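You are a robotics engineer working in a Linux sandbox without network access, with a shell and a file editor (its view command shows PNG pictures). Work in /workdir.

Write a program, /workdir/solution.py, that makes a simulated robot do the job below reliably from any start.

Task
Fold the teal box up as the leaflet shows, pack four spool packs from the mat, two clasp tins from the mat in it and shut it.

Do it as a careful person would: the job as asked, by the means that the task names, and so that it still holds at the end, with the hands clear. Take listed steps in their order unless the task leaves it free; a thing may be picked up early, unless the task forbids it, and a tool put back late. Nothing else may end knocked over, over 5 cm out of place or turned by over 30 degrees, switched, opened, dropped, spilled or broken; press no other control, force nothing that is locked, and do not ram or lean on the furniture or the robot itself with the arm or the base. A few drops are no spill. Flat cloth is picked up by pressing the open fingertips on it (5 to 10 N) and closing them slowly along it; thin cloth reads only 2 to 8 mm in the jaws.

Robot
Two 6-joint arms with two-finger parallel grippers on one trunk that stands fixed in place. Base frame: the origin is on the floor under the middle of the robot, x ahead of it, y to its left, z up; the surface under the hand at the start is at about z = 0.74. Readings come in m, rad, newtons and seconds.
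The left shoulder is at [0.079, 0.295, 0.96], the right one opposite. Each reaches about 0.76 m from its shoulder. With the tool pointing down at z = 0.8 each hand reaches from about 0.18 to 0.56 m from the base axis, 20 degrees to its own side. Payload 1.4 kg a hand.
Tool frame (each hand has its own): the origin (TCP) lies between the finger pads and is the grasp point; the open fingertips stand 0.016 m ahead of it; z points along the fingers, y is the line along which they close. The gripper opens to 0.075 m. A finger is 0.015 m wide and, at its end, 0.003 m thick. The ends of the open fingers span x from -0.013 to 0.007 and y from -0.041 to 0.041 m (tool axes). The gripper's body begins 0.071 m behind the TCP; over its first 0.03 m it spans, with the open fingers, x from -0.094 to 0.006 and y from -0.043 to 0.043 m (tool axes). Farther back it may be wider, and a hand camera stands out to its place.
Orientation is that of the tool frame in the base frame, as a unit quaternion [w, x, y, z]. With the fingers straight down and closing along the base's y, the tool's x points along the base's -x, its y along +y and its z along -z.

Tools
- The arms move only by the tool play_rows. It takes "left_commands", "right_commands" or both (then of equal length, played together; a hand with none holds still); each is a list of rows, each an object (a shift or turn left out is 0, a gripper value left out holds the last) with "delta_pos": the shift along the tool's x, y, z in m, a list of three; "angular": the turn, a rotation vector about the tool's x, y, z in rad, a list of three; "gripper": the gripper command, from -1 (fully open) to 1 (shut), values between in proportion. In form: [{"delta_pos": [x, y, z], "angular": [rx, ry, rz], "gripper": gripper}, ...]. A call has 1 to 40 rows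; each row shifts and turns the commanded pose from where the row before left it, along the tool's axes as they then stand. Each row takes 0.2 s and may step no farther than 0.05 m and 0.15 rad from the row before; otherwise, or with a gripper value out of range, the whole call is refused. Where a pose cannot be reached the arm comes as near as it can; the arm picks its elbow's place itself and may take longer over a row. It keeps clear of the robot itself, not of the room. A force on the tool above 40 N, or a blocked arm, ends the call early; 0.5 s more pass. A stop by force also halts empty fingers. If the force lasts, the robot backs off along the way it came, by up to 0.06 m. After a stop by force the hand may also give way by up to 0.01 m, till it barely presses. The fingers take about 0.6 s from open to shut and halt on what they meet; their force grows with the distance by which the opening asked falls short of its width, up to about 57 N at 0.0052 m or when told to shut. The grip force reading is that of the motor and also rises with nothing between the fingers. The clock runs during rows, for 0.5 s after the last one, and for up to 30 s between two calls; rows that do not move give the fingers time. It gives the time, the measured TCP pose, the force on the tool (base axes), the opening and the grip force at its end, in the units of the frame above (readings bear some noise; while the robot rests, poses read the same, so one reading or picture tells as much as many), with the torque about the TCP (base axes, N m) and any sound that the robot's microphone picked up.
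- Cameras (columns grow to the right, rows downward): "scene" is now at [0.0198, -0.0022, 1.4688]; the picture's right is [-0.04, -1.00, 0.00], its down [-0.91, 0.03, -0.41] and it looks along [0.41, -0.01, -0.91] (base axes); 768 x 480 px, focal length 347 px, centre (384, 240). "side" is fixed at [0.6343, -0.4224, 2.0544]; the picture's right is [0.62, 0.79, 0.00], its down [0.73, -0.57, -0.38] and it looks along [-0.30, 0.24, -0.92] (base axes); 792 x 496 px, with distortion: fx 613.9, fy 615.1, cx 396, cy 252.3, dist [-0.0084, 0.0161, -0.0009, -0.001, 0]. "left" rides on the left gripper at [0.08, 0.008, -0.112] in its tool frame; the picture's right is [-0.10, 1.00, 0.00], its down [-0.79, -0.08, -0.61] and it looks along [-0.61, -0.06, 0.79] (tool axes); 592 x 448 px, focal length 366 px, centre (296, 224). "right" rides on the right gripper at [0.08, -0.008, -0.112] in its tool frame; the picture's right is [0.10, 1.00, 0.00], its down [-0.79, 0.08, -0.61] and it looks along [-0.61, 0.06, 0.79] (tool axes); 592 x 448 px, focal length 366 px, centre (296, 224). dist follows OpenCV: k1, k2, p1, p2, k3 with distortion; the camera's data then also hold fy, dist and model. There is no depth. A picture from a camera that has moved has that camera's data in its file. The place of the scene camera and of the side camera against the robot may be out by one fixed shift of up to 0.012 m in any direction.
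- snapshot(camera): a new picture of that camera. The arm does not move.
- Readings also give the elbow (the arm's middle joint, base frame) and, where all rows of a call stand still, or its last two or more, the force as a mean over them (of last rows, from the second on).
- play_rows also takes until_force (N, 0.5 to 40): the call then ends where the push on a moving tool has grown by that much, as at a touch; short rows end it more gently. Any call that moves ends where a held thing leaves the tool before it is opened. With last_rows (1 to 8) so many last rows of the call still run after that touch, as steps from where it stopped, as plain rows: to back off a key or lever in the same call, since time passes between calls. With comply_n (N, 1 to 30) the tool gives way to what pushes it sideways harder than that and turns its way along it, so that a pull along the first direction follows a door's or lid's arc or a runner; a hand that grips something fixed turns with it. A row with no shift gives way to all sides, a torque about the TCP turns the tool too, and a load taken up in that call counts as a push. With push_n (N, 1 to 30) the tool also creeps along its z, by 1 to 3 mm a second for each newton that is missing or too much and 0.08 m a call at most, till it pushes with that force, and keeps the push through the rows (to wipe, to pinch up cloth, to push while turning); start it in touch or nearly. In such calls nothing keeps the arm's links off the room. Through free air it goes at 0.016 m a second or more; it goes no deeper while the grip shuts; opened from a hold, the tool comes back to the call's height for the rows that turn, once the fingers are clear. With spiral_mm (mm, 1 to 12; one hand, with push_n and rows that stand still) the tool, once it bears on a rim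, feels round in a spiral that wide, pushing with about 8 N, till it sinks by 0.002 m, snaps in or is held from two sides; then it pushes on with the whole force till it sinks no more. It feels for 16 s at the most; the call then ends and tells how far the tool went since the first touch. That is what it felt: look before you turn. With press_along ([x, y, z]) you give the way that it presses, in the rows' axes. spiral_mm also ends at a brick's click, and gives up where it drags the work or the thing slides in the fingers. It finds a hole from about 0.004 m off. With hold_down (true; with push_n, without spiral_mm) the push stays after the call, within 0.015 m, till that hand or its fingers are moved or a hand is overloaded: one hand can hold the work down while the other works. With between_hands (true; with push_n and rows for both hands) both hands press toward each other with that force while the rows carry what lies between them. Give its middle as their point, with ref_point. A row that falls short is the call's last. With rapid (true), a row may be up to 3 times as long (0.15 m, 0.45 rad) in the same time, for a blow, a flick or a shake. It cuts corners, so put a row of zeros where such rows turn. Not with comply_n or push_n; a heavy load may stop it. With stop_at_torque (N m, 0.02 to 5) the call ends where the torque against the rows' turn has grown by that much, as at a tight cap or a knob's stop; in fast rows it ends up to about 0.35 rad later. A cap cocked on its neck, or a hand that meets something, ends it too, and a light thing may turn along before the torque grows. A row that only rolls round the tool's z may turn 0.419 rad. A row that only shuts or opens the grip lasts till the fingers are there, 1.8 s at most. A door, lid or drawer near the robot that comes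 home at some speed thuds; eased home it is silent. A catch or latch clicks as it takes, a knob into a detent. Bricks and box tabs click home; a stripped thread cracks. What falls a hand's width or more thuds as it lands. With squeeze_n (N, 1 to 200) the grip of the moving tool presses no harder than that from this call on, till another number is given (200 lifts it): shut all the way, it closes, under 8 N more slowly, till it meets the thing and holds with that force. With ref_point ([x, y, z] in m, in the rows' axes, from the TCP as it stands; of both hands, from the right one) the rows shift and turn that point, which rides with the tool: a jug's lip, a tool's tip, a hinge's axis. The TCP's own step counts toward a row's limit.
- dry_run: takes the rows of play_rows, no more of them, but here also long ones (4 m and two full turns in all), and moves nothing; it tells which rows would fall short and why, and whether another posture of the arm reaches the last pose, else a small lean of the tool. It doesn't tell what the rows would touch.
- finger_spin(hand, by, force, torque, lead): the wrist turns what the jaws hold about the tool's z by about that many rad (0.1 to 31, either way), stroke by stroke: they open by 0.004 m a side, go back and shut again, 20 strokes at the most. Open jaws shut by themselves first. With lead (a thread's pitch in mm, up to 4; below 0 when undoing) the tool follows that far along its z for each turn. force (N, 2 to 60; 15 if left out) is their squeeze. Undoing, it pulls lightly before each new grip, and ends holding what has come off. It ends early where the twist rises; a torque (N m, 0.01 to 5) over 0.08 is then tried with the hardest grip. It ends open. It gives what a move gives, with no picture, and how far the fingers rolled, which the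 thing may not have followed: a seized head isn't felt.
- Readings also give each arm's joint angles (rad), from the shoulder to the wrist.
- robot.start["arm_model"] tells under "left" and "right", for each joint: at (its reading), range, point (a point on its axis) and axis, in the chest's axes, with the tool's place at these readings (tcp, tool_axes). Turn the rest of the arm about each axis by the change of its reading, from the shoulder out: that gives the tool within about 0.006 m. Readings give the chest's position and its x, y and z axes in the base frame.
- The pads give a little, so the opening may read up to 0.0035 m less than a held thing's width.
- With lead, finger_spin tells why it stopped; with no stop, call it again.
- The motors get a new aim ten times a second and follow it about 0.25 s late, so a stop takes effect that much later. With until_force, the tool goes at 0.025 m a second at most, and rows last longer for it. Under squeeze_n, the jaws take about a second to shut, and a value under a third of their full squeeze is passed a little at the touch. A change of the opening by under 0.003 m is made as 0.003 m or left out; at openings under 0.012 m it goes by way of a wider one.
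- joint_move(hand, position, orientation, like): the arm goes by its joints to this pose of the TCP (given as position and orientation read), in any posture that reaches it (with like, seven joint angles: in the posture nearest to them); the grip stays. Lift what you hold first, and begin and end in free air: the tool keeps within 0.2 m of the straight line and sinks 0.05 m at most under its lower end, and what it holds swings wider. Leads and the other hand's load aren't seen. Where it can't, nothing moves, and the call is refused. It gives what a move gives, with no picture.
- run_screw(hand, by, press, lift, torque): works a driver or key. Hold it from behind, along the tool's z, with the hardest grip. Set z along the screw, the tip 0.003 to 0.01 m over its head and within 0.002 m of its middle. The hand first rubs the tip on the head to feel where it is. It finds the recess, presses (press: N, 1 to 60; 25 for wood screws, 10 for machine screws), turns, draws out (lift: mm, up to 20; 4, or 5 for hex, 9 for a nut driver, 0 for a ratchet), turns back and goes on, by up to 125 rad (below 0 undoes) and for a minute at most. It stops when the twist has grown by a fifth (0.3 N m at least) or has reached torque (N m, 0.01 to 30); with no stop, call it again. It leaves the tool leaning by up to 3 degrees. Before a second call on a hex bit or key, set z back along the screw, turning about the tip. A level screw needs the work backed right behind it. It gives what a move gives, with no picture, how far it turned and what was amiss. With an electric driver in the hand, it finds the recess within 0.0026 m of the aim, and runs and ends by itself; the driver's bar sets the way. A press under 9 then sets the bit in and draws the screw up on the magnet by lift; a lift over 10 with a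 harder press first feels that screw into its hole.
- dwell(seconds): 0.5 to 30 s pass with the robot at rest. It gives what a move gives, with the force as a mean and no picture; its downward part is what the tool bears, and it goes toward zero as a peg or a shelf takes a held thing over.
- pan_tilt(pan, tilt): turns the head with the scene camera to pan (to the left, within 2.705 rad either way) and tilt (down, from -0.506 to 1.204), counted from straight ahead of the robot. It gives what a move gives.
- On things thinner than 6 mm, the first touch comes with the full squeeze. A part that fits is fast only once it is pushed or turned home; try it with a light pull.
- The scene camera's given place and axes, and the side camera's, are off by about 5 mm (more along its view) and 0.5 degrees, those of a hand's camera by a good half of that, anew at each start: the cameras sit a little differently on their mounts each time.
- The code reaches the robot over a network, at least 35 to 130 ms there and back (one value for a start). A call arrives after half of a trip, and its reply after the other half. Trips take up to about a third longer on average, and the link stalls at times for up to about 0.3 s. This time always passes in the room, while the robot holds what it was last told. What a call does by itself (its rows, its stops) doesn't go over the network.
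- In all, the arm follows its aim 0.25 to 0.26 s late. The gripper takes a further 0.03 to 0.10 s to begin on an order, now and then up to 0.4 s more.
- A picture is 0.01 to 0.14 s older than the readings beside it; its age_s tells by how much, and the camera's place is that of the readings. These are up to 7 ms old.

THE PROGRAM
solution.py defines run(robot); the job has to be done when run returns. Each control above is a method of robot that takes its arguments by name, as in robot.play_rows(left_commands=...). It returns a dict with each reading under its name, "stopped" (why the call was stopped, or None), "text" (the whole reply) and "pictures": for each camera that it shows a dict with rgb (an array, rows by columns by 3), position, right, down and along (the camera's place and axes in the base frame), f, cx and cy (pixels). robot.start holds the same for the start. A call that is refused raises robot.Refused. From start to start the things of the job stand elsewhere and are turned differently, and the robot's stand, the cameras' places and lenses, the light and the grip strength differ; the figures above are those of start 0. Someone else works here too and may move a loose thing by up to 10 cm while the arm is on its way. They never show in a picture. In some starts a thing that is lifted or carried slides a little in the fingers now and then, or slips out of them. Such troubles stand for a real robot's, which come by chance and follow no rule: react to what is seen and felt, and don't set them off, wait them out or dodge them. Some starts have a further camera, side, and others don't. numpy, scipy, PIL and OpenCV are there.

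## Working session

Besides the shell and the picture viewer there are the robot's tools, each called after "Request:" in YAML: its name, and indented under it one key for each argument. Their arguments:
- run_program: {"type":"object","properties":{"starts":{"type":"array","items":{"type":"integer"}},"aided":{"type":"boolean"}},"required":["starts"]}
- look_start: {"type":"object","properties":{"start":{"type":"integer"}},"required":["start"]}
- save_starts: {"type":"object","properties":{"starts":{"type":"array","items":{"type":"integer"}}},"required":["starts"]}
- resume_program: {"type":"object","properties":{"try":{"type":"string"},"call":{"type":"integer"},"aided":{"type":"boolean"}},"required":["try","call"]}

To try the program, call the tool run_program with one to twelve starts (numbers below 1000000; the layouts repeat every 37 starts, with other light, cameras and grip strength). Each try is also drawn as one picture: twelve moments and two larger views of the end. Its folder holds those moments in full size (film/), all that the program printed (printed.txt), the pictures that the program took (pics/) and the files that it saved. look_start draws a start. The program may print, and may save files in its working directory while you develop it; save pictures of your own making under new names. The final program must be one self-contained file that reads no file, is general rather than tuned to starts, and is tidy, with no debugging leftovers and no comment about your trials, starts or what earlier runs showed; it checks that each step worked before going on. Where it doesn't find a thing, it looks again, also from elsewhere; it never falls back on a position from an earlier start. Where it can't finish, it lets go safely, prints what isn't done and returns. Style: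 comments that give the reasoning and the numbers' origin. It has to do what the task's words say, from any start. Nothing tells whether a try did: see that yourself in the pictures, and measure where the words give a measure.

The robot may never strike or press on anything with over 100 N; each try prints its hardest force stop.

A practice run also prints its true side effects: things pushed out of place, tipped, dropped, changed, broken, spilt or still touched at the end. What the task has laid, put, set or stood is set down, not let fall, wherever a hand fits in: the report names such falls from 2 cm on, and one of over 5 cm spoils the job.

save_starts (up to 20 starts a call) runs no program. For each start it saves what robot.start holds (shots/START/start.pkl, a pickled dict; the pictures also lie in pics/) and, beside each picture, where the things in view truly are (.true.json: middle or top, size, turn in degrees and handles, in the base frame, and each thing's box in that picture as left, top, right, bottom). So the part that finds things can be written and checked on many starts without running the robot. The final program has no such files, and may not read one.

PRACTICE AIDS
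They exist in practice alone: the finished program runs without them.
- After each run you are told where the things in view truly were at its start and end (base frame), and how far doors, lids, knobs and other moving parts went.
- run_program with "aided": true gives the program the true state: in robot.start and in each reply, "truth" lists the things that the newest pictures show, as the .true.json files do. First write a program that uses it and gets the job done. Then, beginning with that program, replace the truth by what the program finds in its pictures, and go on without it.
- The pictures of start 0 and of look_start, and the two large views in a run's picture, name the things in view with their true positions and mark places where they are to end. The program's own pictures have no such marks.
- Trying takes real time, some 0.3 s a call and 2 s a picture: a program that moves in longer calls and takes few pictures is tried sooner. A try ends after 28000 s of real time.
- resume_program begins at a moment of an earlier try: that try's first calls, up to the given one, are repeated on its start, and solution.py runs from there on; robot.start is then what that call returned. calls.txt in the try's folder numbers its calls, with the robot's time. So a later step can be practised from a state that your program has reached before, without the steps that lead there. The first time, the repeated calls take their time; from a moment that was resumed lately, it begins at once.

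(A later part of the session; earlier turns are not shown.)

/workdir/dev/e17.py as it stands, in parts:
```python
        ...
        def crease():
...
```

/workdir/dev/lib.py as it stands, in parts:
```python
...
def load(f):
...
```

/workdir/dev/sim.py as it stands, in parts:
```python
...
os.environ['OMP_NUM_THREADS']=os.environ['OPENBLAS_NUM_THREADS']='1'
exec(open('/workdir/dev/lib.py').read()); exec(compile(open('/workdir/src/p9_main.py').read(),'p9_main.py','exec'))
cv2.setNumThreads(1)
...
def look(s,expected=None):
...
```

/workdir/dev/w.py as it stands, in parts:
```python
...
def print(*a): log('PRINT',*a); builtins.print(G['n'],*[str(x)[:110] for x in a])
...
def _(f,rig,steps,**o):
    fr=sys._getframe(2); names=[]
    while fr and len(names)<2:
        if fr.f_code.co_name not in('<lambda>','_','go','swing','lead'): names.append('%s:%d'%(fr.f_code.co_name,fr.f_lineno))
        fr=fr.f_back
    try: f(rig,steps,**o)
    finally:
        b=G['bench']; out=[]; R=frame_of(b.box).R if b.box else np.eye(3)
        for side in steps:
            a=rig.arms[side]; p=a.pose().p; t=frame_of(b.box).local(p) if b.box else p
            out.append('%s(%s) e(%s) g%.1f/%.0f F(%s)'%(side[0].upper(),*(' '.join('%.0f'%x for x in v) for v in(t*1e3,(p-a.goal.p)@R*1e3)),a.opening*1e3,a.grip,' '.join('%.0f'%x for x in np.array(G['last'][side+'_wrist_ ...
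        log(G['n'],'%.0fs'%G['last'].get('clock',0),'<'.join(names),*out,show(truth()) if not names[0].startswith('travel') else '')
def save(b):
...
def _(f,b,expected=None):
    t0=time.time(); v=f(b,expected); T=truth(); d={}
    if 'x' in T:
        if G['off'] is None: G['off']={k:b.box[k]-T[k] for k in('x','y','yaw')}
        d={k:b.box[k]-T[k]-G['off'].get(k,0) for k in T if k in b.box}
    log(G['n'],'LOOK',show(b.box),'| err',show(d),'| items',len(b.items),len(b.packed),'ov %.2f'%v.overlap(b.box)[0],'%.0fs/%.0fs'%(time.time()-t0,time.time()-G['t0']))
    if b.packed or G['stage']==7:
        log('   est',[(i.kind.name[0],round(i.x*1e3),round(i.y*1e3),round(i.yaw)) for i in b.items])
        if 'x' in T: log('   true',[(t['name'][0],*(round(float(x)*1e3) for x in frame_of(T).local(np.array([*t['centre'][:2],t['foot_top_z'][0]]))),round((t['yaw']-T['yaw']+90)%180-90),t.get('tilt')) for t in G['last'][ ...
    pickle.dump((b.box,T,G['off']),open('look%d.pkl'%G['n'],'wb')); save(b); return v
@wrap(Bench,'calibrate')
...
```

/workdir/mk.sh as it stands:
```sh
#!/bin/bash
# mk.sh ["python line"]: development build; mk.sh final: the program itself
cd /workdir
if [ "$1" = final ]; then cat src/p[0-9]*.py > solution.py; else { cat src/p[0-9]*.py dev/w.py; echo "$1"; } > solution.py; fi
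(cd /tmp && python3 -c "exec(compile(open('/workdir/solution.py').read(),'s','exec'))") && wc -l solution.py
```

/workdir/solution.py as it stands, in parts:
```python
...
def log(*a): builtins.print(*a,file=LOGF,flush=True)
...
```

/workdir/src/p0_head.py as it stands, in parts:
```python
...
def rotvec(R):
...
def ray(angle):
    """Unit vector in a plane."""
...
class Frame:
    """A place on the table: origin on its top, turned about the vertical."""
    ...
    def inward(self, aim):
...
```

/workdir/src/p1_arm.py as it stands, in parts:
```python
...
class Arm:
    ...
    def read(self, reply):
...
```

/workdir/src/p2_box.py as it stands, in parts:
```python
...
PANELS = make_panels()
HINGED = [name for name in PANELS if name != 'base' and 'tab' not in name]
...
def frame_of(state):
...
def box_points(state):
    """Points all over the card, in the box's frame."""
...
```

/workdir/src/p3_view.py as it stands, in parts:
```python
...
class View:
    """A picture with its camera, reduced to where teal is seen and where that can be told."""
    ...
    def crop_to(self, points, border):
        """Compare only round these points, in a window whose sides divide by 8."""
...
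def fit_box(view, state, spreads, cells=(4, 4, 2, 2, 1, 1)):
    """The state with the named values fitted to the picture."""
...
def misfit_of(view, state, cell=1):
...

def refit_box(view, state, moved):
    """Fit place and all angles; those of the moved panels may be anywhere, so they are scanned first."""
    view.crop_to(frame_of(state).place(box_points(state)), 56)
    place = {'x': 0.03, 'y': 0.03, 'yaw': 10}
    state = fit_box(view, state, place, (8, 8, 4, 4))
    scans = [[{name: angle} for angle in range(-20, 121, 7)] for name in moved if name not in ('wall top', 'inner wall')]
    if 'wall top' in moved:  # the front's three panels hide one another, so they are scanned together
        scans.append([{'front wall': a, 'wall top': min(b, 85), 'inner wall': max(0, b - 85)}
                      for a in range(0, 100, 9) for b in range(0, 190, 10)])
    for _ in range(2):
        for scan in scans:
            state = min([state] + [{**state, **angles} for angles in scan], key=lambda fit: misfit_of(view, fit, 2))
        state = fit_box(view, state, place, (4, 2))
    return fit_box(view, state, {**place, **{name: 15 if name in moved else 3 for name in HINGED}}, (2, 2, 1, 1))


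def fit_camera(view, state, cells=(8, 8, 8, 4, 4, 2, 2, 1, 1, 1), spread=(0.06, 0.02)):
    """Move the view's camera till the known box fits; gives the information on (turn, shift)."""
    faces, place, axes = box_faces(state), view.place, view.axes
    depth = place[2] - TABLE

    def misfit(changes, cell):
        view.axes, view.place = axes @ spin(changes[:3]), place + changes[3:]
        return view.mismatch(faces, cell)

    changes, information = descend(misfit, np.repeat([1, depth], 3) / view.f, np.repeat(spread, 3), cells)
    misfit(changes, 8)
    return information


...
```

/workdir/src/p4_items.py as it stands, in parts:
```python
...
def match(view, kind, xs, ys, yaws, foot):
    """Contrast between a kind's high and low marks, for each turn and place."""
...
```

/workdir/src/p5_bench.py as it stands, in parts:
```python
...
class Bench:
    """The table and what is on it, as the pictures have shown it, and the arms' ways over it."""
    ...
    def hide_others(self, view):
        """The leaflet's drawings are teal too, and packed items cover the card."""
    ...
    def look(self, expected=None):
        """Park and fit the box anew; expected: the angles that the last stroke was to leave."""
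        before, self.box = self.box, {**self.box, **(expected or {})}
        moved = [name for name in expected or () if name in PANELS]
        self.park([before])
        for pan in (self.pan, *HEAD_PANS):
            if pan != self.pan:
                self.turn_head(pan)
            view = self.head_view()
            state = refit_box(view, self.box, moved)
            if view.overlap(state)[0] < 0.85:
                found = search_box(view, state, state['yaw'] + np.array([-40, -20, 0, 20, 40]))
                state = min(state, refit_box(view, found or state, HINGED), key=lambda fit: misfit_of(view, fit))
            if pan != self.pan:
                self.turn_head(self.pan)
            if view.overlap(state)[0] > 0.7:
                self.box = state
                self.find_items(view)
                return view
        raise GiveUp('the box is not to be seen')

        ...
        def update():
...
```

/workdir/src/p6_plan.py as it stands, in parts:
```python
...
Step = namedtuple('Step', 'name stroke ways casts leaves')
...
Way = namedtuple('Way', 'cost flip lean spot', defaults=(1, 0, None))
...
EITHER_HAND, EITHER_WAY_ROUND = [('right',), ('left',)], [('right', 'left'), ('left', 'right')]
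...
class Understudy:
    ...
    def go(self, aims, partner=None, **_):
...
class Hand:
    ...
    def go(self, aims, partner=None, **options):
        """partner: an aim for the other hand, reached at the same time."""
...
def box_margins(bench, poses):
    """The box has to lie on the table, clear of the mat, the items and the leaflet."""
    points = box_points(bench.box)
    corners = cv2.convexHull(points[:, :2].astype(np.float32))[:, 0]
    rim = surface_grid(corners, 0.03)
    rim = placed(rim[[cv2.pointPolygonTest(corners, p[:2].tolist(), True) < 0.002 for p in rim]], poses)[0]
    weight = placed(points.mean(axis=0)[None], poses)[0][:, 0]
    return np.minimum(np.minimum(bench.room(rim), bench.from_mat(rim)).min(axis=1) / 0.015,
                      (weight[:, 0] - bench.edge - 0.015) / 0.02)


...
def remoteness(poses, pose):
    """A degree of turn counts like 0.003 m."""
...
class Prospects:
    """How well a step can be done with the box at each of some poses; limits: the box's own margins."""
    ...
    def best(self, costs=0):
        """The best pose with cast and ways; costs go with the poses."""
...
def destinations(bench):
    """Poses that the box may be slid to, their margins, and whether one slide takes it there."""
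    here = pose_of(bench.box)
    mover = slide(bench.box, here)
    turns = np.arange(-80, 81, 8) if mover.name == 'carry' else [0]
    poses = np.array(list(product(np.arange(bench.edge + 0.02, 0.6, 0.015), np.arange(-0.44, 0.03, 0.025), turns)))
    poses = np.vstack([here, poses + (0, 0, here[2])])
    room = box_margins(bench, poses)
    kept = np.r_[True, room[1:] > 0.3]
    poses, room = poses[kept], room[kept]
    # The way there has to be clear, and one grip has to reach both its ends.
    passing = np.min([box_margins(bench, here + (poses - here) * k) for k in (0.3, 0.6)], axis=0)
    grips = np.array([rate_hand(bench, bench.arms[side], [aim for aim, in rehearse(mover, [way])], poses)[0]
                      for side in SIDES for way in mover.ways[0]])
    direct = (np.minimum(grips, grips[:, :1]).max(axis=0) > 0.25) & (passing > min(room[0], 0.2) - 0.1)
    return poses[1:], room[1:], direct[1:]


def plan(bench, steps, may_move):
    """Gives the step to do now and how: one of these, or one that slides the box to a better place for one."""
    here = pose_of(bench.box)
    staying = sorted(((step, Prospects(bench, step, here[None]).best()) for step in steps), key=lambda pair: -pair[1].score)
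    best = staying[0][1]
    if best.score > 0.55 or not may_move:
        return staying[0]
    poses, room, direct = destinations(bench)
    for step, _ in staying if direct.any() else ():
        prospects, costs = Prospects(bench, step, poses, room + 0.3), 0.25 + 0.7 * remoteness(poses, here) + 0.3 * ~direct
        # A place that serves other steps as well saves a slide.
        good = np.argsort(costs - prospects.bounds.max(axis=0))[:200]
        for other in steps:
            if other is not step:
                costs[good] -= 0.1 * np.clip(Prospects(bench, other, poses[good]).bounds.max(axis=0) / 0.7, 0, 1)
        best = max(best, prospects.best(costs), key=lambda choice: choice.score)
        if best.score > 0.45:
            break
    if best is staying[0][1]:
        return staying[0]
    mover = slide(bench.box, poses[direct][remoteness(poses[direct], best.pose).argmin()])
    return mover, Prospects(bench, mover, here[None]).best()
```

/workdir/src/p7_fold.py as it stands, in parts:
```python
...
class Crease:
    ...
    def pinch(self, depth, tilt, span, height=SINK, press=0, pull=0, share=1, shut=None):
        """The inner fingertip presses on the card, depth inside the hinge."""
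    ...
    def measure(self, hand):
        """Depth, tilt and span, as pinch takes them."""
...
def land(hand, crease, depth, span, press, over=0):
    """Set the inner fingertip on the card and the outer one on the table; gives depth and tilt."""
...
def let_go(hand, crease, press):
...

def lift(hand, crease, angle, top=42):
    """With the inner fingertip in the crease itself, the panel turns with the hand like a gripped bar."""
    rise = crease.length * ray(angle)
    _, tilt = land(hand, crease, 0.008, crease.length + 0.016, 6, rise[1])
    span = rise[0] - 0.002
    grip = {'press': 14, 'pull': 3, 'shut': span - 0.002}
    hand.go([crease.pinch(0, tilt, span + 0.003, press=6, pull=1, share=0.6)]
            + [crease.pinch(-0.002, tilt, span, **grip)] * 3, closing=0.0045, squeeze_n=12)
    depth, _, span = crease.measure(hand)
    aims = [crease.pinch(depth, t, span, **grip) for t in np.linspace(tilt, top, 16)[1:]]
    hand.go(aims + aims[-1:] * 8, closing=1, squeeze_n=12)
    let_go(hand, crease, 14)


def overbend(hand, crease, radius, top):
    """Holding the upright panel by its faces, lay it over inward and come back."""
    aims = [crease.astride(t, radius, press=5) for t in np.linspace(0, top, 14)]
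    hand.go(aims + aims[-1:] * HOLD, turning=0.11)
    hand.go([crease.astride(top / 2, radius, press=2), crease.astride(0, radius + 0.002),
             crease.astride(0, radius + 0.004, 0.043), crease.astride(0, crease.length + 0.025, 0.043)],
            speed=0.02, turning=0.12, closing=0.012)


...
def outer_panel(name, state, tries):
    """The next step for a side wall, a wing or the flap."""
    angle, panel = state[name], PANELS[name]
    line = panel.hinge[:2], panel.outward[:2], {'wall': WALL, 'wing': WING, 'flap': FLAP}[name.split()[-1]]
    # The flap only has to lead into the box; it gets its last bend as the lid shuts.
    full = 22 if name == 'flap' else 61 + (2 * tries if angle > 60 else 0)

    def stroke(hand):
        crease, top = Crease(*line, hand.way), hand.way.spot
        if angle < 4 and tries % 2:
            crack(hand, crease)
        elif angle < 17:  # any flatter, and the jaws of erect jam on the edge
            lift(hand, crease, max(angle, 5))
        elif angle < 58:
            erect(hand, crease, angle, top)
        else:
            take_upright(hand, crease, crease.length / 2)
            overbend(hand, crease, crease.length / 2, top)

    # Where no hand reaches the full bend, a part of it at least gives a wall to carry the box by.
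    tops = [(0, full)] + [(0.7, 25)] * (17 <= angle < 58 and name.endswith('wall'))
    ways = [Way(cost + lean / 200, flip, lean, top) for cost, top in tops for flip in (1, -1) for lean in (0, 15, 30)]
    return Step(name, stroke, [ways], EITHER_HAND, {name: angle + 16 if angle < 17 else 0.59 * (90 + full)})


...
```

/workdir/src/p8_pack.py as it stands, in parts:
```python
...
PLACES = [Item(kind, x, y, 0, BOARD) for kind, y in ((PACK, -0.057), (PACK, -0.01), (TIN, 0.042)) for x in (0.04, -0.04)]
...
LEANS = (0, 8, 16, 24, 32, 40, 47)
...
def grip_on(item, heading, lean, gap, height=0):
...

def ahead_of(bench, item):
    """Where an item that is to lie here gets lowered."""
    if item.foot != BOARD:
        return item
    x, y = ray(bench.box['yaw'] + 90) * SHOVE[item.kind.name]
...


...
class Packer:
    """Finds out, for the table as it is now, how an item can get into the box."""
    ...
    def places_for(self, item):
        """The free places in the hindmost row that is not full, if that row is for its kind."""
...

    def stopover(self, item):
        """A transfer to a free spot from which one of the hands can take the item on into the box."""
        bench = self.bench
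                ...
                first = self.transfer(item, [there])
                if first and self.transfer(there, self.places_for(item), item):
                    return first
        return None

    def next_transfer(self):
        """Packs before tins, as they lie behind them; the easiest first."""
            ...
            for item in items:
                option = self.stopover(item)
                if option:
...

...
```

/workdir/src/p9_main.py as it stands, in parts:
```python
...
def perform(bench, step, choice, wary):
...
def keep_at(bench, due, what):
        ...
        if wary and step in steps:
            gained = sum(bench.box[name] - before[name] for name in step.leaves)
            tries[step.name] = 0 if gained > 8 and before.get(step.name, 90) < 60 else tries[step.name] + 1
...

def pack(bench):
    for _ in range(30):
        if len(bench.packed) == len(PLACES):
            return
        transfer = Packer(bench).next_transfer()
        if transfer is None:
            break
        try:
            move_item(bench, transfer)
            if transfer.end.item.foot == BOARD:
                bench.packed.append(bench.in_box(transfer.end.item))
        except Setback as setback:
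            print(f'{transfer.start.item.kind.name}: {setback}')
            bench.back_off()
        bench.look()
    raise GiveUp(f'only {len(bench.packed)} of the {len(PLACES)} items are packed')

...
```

```bash
cd /workdir; pkill -f dev/sim.py; python3 - <<'EOF'
p=open('src/p6_plan.py').read()
p=p.replace("""    turns = np.arange(-80, 81, 8) if mover.name == 'carry' else [0]
    poses = np.array(list(product(np.arange(bench.edge + 0.02, 0.6, 0.015), np.arange(-0.44, 0.03, 0.025), turns)))
    poses = np.vstack([here, poses + (0, 0, here[2])])
""","""    yaws = np.arange(-64, 65, 8) if mover.name == 'carry' else here[2:]
    poses = np.vstack([here, *product(np.arange(bench.edge + 0.05, 0.6, 0.015), np.arange(-0.44, 0.03, 0.025), yaws)])
""")
p=p.replace("(weight[:, 0] - bench.edge - 0.015) / 0.02)","(weight[:, 0] - bench.edge - 0.035) / 0.02)")
p=p.replace("""        prospects, costs = Prospects(bench, step, poses, room + 0.3), 0.25 + 0.7 * remoteness(poses, here) + 0.3 * ~direct
""","""        prospects = Prospects(bench, step, poses, room + 0.3)
        costs = 0.25 + 0.6 * remoteness(poses, here) + 0.3 * ~direct + abs(poses[:, 2]) / 800
""")
open('src/p6_plan.py','w').write(p)

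p=open('src/p7_fold.py').read()
a=p.index('def lift('); b=p.index('def overbend(')
p=p[:a]+'''def lift(hand, crease, angle, top=42):
    """With the inner fingertip in the crease itself, the panel turns with the hand like a gripped bar."""
    rise = crease.length * ray(max(angle, 5))
    # The squeeze is only as hard as the inner fingertip's friction bears, till the panel rises against it.
    press, squeeze = (19, 14) if angle < 4 else (15, 12)
    depth, tilt = land(hand, crease, 0.01, crease.length + 0.017, press, rise[1])
    grip = {'pull': 3.5, 'shut': rise[0] - 0.005}
    hand.go([crease.pinch(depth, tilt, crease.length + 0.017, press=press, share=0.6, **grip)] * 3,
            closing=0.0045, squeeze_n=squeeze)
    depth, _, span = crease.measure(hand)
    aims = [crease.pinch(depth, t, span, press=np.interp(t, (12, 36), (press, 11)), **grip)
            for t in np.linspace(tilt, top, 20)[1:]]
    hand.go(aims + aims[-1:] * 8, closing=1, squeeze_n=squeeze)
    let_go(hand, crease, 11)


'''+p[b:]
p=p.replace("lift(hand, crease, max(angle, 5))","lift(hand, crease, angle)")
p=p.replace("""[(0.7, 25)]""","[(0.5, 25)]")
p=p.replace("""    ways = [Way(cost + lean / 200, flip, lean, top) for cost, top in tops for flip in (1, -1) for lean in (0, 15, 30)]
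""","""    ways = [Way(cost + abs(lean) / 200, flip, lean, top) for cost, top in tops for flip in (1, -1)
            for lean in (0, 15, 30, -12)[:4 if angle < 17 else 3]]
""")
open('src/p7_fold.py','w').write(p)

p=open('src/p8_pack.py').read()
p=p.replace("""def ahead_of(""",'''def loading():
    """Only ever planned, so that the box is slid to where one hand reaches all its places."""
    def stroke(hand):
        frame = Frame(0, 0, 0)
        for place in PLACES:
            hand.go([frame.inward(grip_on(place, 90 * hand.way.flip, hand.way.lean, 0.06, up)) for up in (0, 0.075)])

    ways = [Way(lean / 200, flip, lean) for flip in (1, -1) for lean in LEANS[:4]]
    return Step('packing', stroke, [ways], EITHER_HAND, {})


def ahead_of(''')
p=p.replace("""    def stopover(self, item):""","""    def stopover(self, item, least):""")
p=p.replace("""                if first and self.transfer(there, self.places_for(item), item):
                    return first
""","""                second = first and self.transfer(there, self.places_for(item), item)
                if second and min(first.score, second.score) > least:
                    return first
""")
p=p.replace("option = self.stopover(item)","option = self.stopover(item, best.score + 0.15 if best else -1)")
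open('src/p8_pack.py','w').write(p)

p=open('src/p9_main.py').read()
p=p.replace('''def pack(bench):
    for _ in range(30):
        if len(bench.packed) == len(PLACES):
            return
        transfer = Packer(bench).next_transfer()
        if transfer is None:
            break
''','''def pack(bench):
    for _ in range(40):
        if len(bench.packed) == len(PLACES):
            return
        step, choice = plan(bench, [loading()], may_move=True)
        if choice.cast is None:
            break
        if step.name != 'packing':
            perform(bench, step, choice, False)
            continue
        transfer = Packer(bench).next_transfer()
        if transfer is None:
            bench.misses += [(step.name, choice)] * 3
            bench.look()
            continue
''')
open('src/p9_main.py','w').write(p)
EOF
cat > dev/simall.sh <<'EOF'
#!/bin/bash
cd /workdir; python3 dev/sim.py $(seq 0 2 36) > /tmp/w/simA.txt 2>&1 &
python3 dev/sim.py $(seq 1 2 36) > /tmp/w/simB.txt 2>&1; wait
EOF
chmod +x dev/simall.sh; (dev/simall.sh &) ; 
cat > dev/c13.py <<'EOF'
# angle fits on the looks of earlier runs
import os; os.environ['OMP_NUM_THREADS']=os.environ['OPENBLAS_NUM_THREADS']='1'
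exec(open('/workdir/dev/lib.py').read()); import re
AB={'far wall':'fW','near wall':'nW','far front ear':'ffe','near front ear':'nfe','far back ear':'fbe','near back ear':'nbe','front wall':'FW','wall top':'wt','inner wall':'iw','back wall':'BW','lid':'lid','flap':'fl','far wing':'fg','near wing':'ng'}
BA={v:k for k,v in AB.items()}
def looks(run):
    known={}
    for line in open(run+'/log.txt'):
        m=re.match(r'(\d+) \d+s .*\] ?(.*)$',line)
        if m:
            for k,v in re.findall(r'(\w+)=(-?\d+)',m[2]): known[BA[k]]=float(v)
        if ' LOOK ' in line:
            n=int(line.split()[0]); box,T,off=pickle.load(open(f'{run}/look{n}.pkl','rb')); d=pickle.load(open(f'{run}/state{n}.pkl','rb'))[0]
            yield n,box,{**dict.fromkeys(HINGED,0),**known,**T},d
def view_of(run,n,d):
    v=View(load(f'{run}/pics/{n:03d}_scene.png')); v.place,v.axes=v.place+d['eye'][0],v.axes@d['eye'][1]
    b=Bench.__new__(Bench); b.leaflet=d['leaflet']; b.packed=[]; return b.hide_others(v)
if __name__=='__main__':
  ims=[]
  for run in sys.argv[1:]:
    for n,box,T,d in looks(run):
        v=view_of(run,n,d); st={**T,**{k:box[k] for k in('x','y','yaw')}}; v.crop_to(frame_of(st).place(box_points(st)),16); out=[]
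        for name in('far wall','near wall'):
            if T[name]<1 and name=='near wall': continue
            f=fit_box(v,st,{'x':.03,'y':.03,'yaw':10},(2,1,1)); A=np.arange(-6,100,3); c=np.array([misfit_of(v,{**f,name:a}) for a in A])
            g=fit_box(v,{**f,name:A[c.argmin()]},{'x':.03,'y':.03,'yaw':10,name:15},(2,1,1))
            out.append(f"{name} true {T[name]:.0f} scan {A[c.argmin()]} fit {g[name]:.1f} "+' '.join('%.0f'%x for x in (c-c.min())[::2]))
        print(run[-7:],n,' | '.join(out))
EOF
python3 dev/c13.py runs/098_start0 runs/098_start9 runs/098_start13
```

```text
Traceback (most recent call last):
  File "/workdir/dev/c13.py", line 22, in <module>
    v=view_of(run,n,d); st={**T,**{k:box[k] for k in('x','y','yaw')}}; v.crop_to(frame_of(st).place(box_points(st)),16); out=[]
  File "/workdir/dev/c13.py", line 16, in view_of
    v=View(load(f'{run}/pics/{n:03d}_scene.png')); v.place,v.axes=v.place+d['eye'][0],v.axes@d['eye'][1]
           ~~~~^^^^^^^^^^^^^^^^^^^^^^^^^^^^^^^^^
  File "<string>", line 5, in load
FileNotFoundError: [Errno 2] No such file or directory: 'runs/098_start0/pics/038_scene.json'
```

```bash
cd /workdir; ls runs/098_start0/pics | grep scene.png | tr '\n' ' '; sed -n '36,42p' runs/098_start0/calls.txt | cut -c1-100
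```

```text
000_scene.png 004_scene.png 050_scene.png 094_scene.png 097_scene.png 106_scene.png 109_scene.png 118_scene.png 121_scene.png 131_scene.png 134_scene.png 143_scene.png 146_scene.png 155_scene.png 158_scene.png 167_scene.png 170_scene.png 179_scene.png 182_scene.png 193_scene.png 196_scene.png 204_scene.png 207_scene.png 215_scene.png 36 93.3 s play_rows
37 94.1 s joint_move
38 94.2 s snapshot
39 100.1 s play_rows
40 100.2 s snapshot
41 103.9 s play_rows
42 104.0 s snapshot
```

```bash
cd /workdir; python3 - <<'EOF'
p=open('dev/c13.py').read()
p=p.replace("""    v=View(load(f'{run}/pics/{n:03d}_scene.png'));""","""    L=sorted(int(re.findall(r'look(\\d+)',f)[0]) for f in glob.glob(run+'/look*.pkl')); P=sorted(glob.glob(run+'/pics/*_scene.png'))[2:]; P=P[:1]+P[1::2]
    v=View(load(P[L.index(n)]));""")
open('dev/c13.py','w').write(p)
EOF
python3 dev/c13.py runs/098_start0 runs/098_start9 runs/098_start13
```

```text
_start0 38 far wall true 0 scan 0 fit -0.6 40 0 49 138 212 271 309 314 296 250 177 94 45 96 249 449 666 904
_start0 73 far wall true 0 scan 0 fit -0.7 40 0 50 135 213 272 309 314 298 252 179 96 45 96 248 448 665 903
_start0 84 far wall true 5 scan 3 fit 4.2 126 21 1 45 108 163 193 204 183 140 88 41 63 176 348 551 768 1007
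_start0 95 far wall true 19 scan 18 fit 18.1 345 202 88 20 0 7 20 23 21 20 44 117 241 408 591 799 1025 1266
_start0 107 far wall true 34 scan 30 fit 27.6 427 281 157 67 18 1 0 2 6 25 78 175 313 476 668 874 1103 1351
_start0 118 far wall true 85 scan 84 fit 84.9 318 417 523 614 692 753 791 794 775 733 660 558 433 286 116 0 76 298 | near wall true 2 scan 0 fit 0.7 14 0 19 98 230 407 609 850 1114 1410 1740 2075 2327 2439 2450 2446 2441 2428
_start0 129 far wall true 85 scan 84 fit 84.8 310 406 506 600 681 743 776 787 766 719 649 550 427 275 110 0 84 303 | near wall true 2 scan 0 fit 0.5 15 0 20 103 241 419 631 874 1145 1444 1780 2107 2362 2469 2481 2479 2471 2458
_start0 140 far wall true 83 scan 84 fit 83.0 239 325 417 505 582 644 677 688 672 632 565 469 349 207 58 0 127 348 | near wall true 2 scan 0 fit 0.6 22 0 24 125 291 508 759 1037 1334 1644 1974 2295 2532 2598 2613 2613 2606 2587
_start0 151 far wall true 83 scan 84 fit 83.0 238 319 413 500 578 635 674 686 667 623 558 465 347 201 58 0 126 349 | near wall true 2 scan 0 fit 0.3 20 0 24 127 297 519 774 1052 1349 1662 1989 2311 2544 2611 2623 2620 2613 2602
_start0 165 far wall true 83 scan 84 fit 83.0 237 324 414 500 577 634 673 686 670 628 556 463 344 200 54 0 128 353 | near wall true 2 scan 0 fit 0.7 22 0 25 129 298 512 769 1044 1344 1656 1985 2306 2532 2605 2618 2617 2609 2595
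_start0 176 far wall true 83 scan 84 fit 82.8 237 318 406 494 578 637 679 686 671 628 559 466 344 197 54 0 133 353 | near wall true 19 scan 18 fit 17.8 330 261 167 61 0 75 293 569 875 1190 1521 1859 2159 2256 2256 2260 2258 2243
_start0 187 far wall true 83 scan 84 fit 82.8 205 275 366 447 527 588 624 630 611 574 512 430 314 187 48 0 123 341 | near wall true 19 scan 18 fit 17.8 393 307 199 72 0 87 313 589 884 1200 1520 1847 2137 2175 2183 2182 2178 2167
_start9 39 far wall true 0 scan 0 fit 0.1 71 0 53 157 255 329 370 382 359 310 229 129 77 151 339 574 829 1102
_start9 74 far wall true 0 scan 0 fit 0.1 77 0 53 156 254 329 369 381 359 310 228 129 78 153 343 576 832 1104
_start9 85 far wall true 2 scan 0 fit 0.2 79 0 45 144 242 315 356 365 350 293 212 122 77 164 351 586 846 1117
_start9 96 far wall true 2 scan 0 fit 0.2 83 0 44 146 240 308 352 358 337 280 198 106 78 184 384 627 891 1171
_start9 107 far wall true 2 scan 0 fit 0.3 86 0 42 140 236 306 350 358 334 280 197 108 76 175 373 616 879 1161
_start9 118 far wall true 2 scan 0 fit 0.3 83 0 42 140 235 300 343 348 320 265 180 94 84 208 413 661 930 1217
_start9 129 far wall true 2 scan 0 fit 1.1 91 0 31 123 215 284 324 328 307 243 160 84 87 219 431 674 945 1229
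_start9 140 far wall true 2 scan 0 fit 0.3 79 0 43 139 231 296 331 340 310 249 164 84 94 237 451 704 979 1261
start13 39 far wall true 0 scan 0 fit -0.9 37 0 46 128 210 274 323 353 366 359 327 281 210 128 47 26 108 250
start13 75 far wall true 0 scan 0 fit -0.9 36 0 47 128 210 274 323 353 366 358 327 282 210 129 47 26 107 249
start13 86 far wall true 0 scan 0 fit -0.7 39 0 46 126 206 269 323 352 362 353 325 275 208 121 43 27 112 256 | near wall true 3 scan 3 fit 4.0 65 10 7 92 243 427 630 842 1068 1298 1533 1743 1690 1694 1700 1696 1689 1686
start13 97 far wall true 0 scan 0 fit -0.5 41 0 45 123 203 268 317 348 357 350 317 269 196 115 39 30 123 270 | near wall true 20 scan 21 fit 20.6 407 322 219 103 9 26 178 390 617 857 1092 1324 1273 1280 1282 1281 1278 1276
```

```bash
cd /workdir; python3 - <<'EOF'
p=open('src/p3_view.py').read()
a=p.index('def refit_box('); b=p.index('def fit_camera(')
p=p[:a]+'''def refit_box(view, state, before):
    """Fit place and angles. before: the moved panels' earlier angles; they may be anywhere, so they are scanned."""
    view.crop_to(frame_of(state).place(box_points(state)), 56)
    place, expected = {'x': 0.03, 'y': 0.03, 'yaw': 10}, state

    def doubt(fit):
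        """A panel looks much alike on both sides of where it faces the camera; likeliest, a stroke worked or did nothing."""
        return misfit_of(view, fit, 2) + sum(min(abs(fit[name] - angle), abs(fit[name] - expected[name])) ** 2
                                             for name, angle in before.items()) / 20 ** 2

    state = fit_box(view, state, place, (8, 8, 4, 4))
    scans = [[{name: angle} for angle in range(-18 if 'ear' in name else 0, 121, 6)]
             for name in before if name not in ('wall top', 'inner wall')]
    if 'wall top' in before:  # the front's three panels hide one another, so they are scanned together
        scans.append([{'front wall': a, 'wall top': min(b, 85), 'inner wall': max(0, b - 85)}
                      for a in range(0, 100, 9) for b in range(0, 190, 10)])
    for _ in range(2):
        for scan in scans:
            state = min([state] + [{**state, **angles} for angles in scan], key=doubt)
        state = fit_box(view, state, place, (4, 2))
    # Seen from above, a flat panel's angle hardly shows; it is left alone unless it was worked on.
    spreads = {name: 12 if name in before else 4 for name in HINGED if name in before or abs(state[name]) > 5}
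    return fit_box(view, state, {**place, **spreads}, (2, 2, 1, 1))


'''+p[b:]
open('src/p3_view.py','w').write(p)
p=open('src/p5_bench.py').read()
p=p.replace("moved = [name for name in expected or () if name in PANELS]","moved = {name: before[name] for name in expected or () if name in PANELS}")
p=p.replace("state = min(state, refit_box(view, found or state, HINGED), key","state = min(state, refit_box(view, found or state, {name: before[name] for name in HINGED}),\n                            key").replace("key=lambda fit: misfit_of(view, fit))\n            if pan","key=lambda fit: misfit_of(view, fit))\n            if pan")
open('src/p5_bench.py','w').write(p)
p=open('src/p7_fold.py').read()
p=p.replace("""    return Step(name, stroke, [ways], EITHER_HAND, {name: angle + 16 if angle < 17 else 0.59 * (90 + full)})
""","""    leaves = {name: angle + 16 if angle < 17 else 0.59 * (90 + full)}
    if angle >= 17:  # a side wall's ears meet the flat panels beside them and are bent back a little
        leaves.update({ear: -8 for ear in HINGED if PANELS[ear].parent == name})
    return Step(name, stroke, [ways], EITHER_HAND, leaves)
""")
open('src/p7_fold.py','w').write(p)
p=open('src/p9_main.py').read()
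p=p.replace("gained = sum(bench.box[name] - before[name] for name in step.leaves)","gained = sum(bench.box[name] - before[name] for name, angle in step.leaves.items() if angle >= 0)")
open('src/p9_main.py','w').write(p)
p=open('dev/w.py').read()
p=p.replace("pickle.dump((b.box,T,G['off']),open('look%d.pkl'%G['n'],'wb')); save(b)","pickle.dump((b.box,T,G['off'],dict(before=before,expected=expected,png=cv2.imencode('.png',v.rgb)[1],known=cv2.imencode('.png',v.known.astype(np.uint8))[1],f=v.f,centre=v.centre,place=v.place,axes=v.axes)),open('look%d.pkl'%G['n'],'wb')); save(b)")
p=p.replace("t0=time.time(); v=f(b,expected);","t0=time.time(); before=b.box; v=f(b,expected);")
p=p.replace("""            out.append('%s(%s) e(%s) g%.1f/%.0f F(%s)'%(""","""            lag=(np.linalg.norm(a.commanded[0]-a.reading[0])*1e3,np.linalg.norm(rotvec(a.commanded[1]@a.reading[1].T))*100)
            out.append(('lag%.0f/%.0f '%lag if lag[0]>60 or lag[1]>20 else '')+'%s(%s) e(%s) g%.1f/%.0f F(%s)'%(""")
open('dev/w.py','w').write(p)
EOF
sleep 420; cat /tmp/w/simA.txt /tmp/w/simB.txt
```

```text
0 ok edge 0.183 steps,slides,relays [24, 7, 1] worst (0.66, 'front wall') bad 0 rows 5341 cpu 30
2 ok edge 0.278 steps,slides,relays [24, 9, 2] worst (0.88, 'far back ear') bad 0 rows 5586 cpu 38
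4 ok edge 0.235 steps,slides,relays [24, 8, 0] worst (0.65, 'far front ear') bad 0 rows 5316 cpu 24
6 ok edge 0.218 steps,slides,relays [24, 6, 1] worst (0.87, 'far front ear') bad 0 rows 5151 cpu 45
8 ok edge 0.328 steps,slides,relays [24, 12, 2] worst (0.88, 'near wall') bad 0 rows 5739 cpu 52
10 ok edge 0.231 steps,slides,relays [24, 7, 2] worst (0.7, 'far front ear') bad 0 rows 5428 cpu 31
12 ok edge 0.192 steps,slides,relays [24, 8, 2] worst (0.77, 'far front ear') bad 0 rows 5448 cpu 39
14 ok edge 0.282 steps,slides,relays [24, 7, 1] worst (0.91, 'far back ear') bad 0 rows 5226 cpu 41
16 ok edge 0.320 steps,slides,relays [24, 12, 1] worst (1.19, 'far front ear') bad 0 rows 5592 cpu 49
18 ok edge 0.330 steps,slides,relays [24, 10, 2] worst (0.64, 'near wall') bad 0 rows 5694 cpu 46
20 ok edge 0.330 steps,slides,relays [24, 12, 2] worst (0.87, 'far back ear') bad 0 rows 5744 cpu 52
1 ok edge 0.280 steps,slides,relays [24, 10, 0] worst (1.0, 'wall top') bad 0 rows 5288 cpu 35
3 ok edge 0.199 steps,slides,relays [24, 7, 1] worst (0.91, 'near front ear') bad 0 rows 5252 cpu 30
5 ok edge 0.238 steps,slides,relays [24, 8, 1] worst (0.67, 'far front ear') bad 0 rows 5485 cpu 27
7 ok edge 0.279 steps,slides,relays [24, 11, 0] worst (0.77, 'far wing') bad 0 rows 5336 cpu 33
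9 ok edge 0.233 steps,slides,relays [24, 8, 3] worst (0.74, 'far wall') bad 0 rows 5607 cpu 39
11 ok edge 0.241 steps,slides,relays [24, 9, 0] worst (0.81, 'front wall') bad 0 rows 5082 cpu 28
13 ok edge 0.319 steps,slides,relays [24, 12, 2] worst (1.05, 'near wall') bad 0 rows 5707 cpu 43
15 ok edge 0.228 steps,slides,relays [24, 7, 2] worst (0.72, 'far front ear') bad 0 rows 5474 cpu 27
17 ok edge 0.333 steps,slides,relays [24, 12, 2] worst (0.91, 'near wall') bad 0 rows 5845 cpu 54
19 ok edge 0.280 steps,slides,relays [24, 11, 1] worst (1.23, 'near wall') bad 0 rows 5513 cpu 41
21 ok edge 0.237 steps,slides,relays [24, 7, 0] worst (0.91, 'near front ear') bad 0 rows 5030 cpu 30
23 ok edge 0.285 steps,slides,relays [24, 9, 0] worst (0.88, 'far back ear') bad 0 rows 5326 cpu 33
25 ok edge 0.219 steps,slides,relays [24, 8, 2] worst (0.87, 'near wall') bad 0 rows 5453 cpu 36
```

```bash
cd /workdir; ./mk.sh ""
```

```text
2305 solution.py
```

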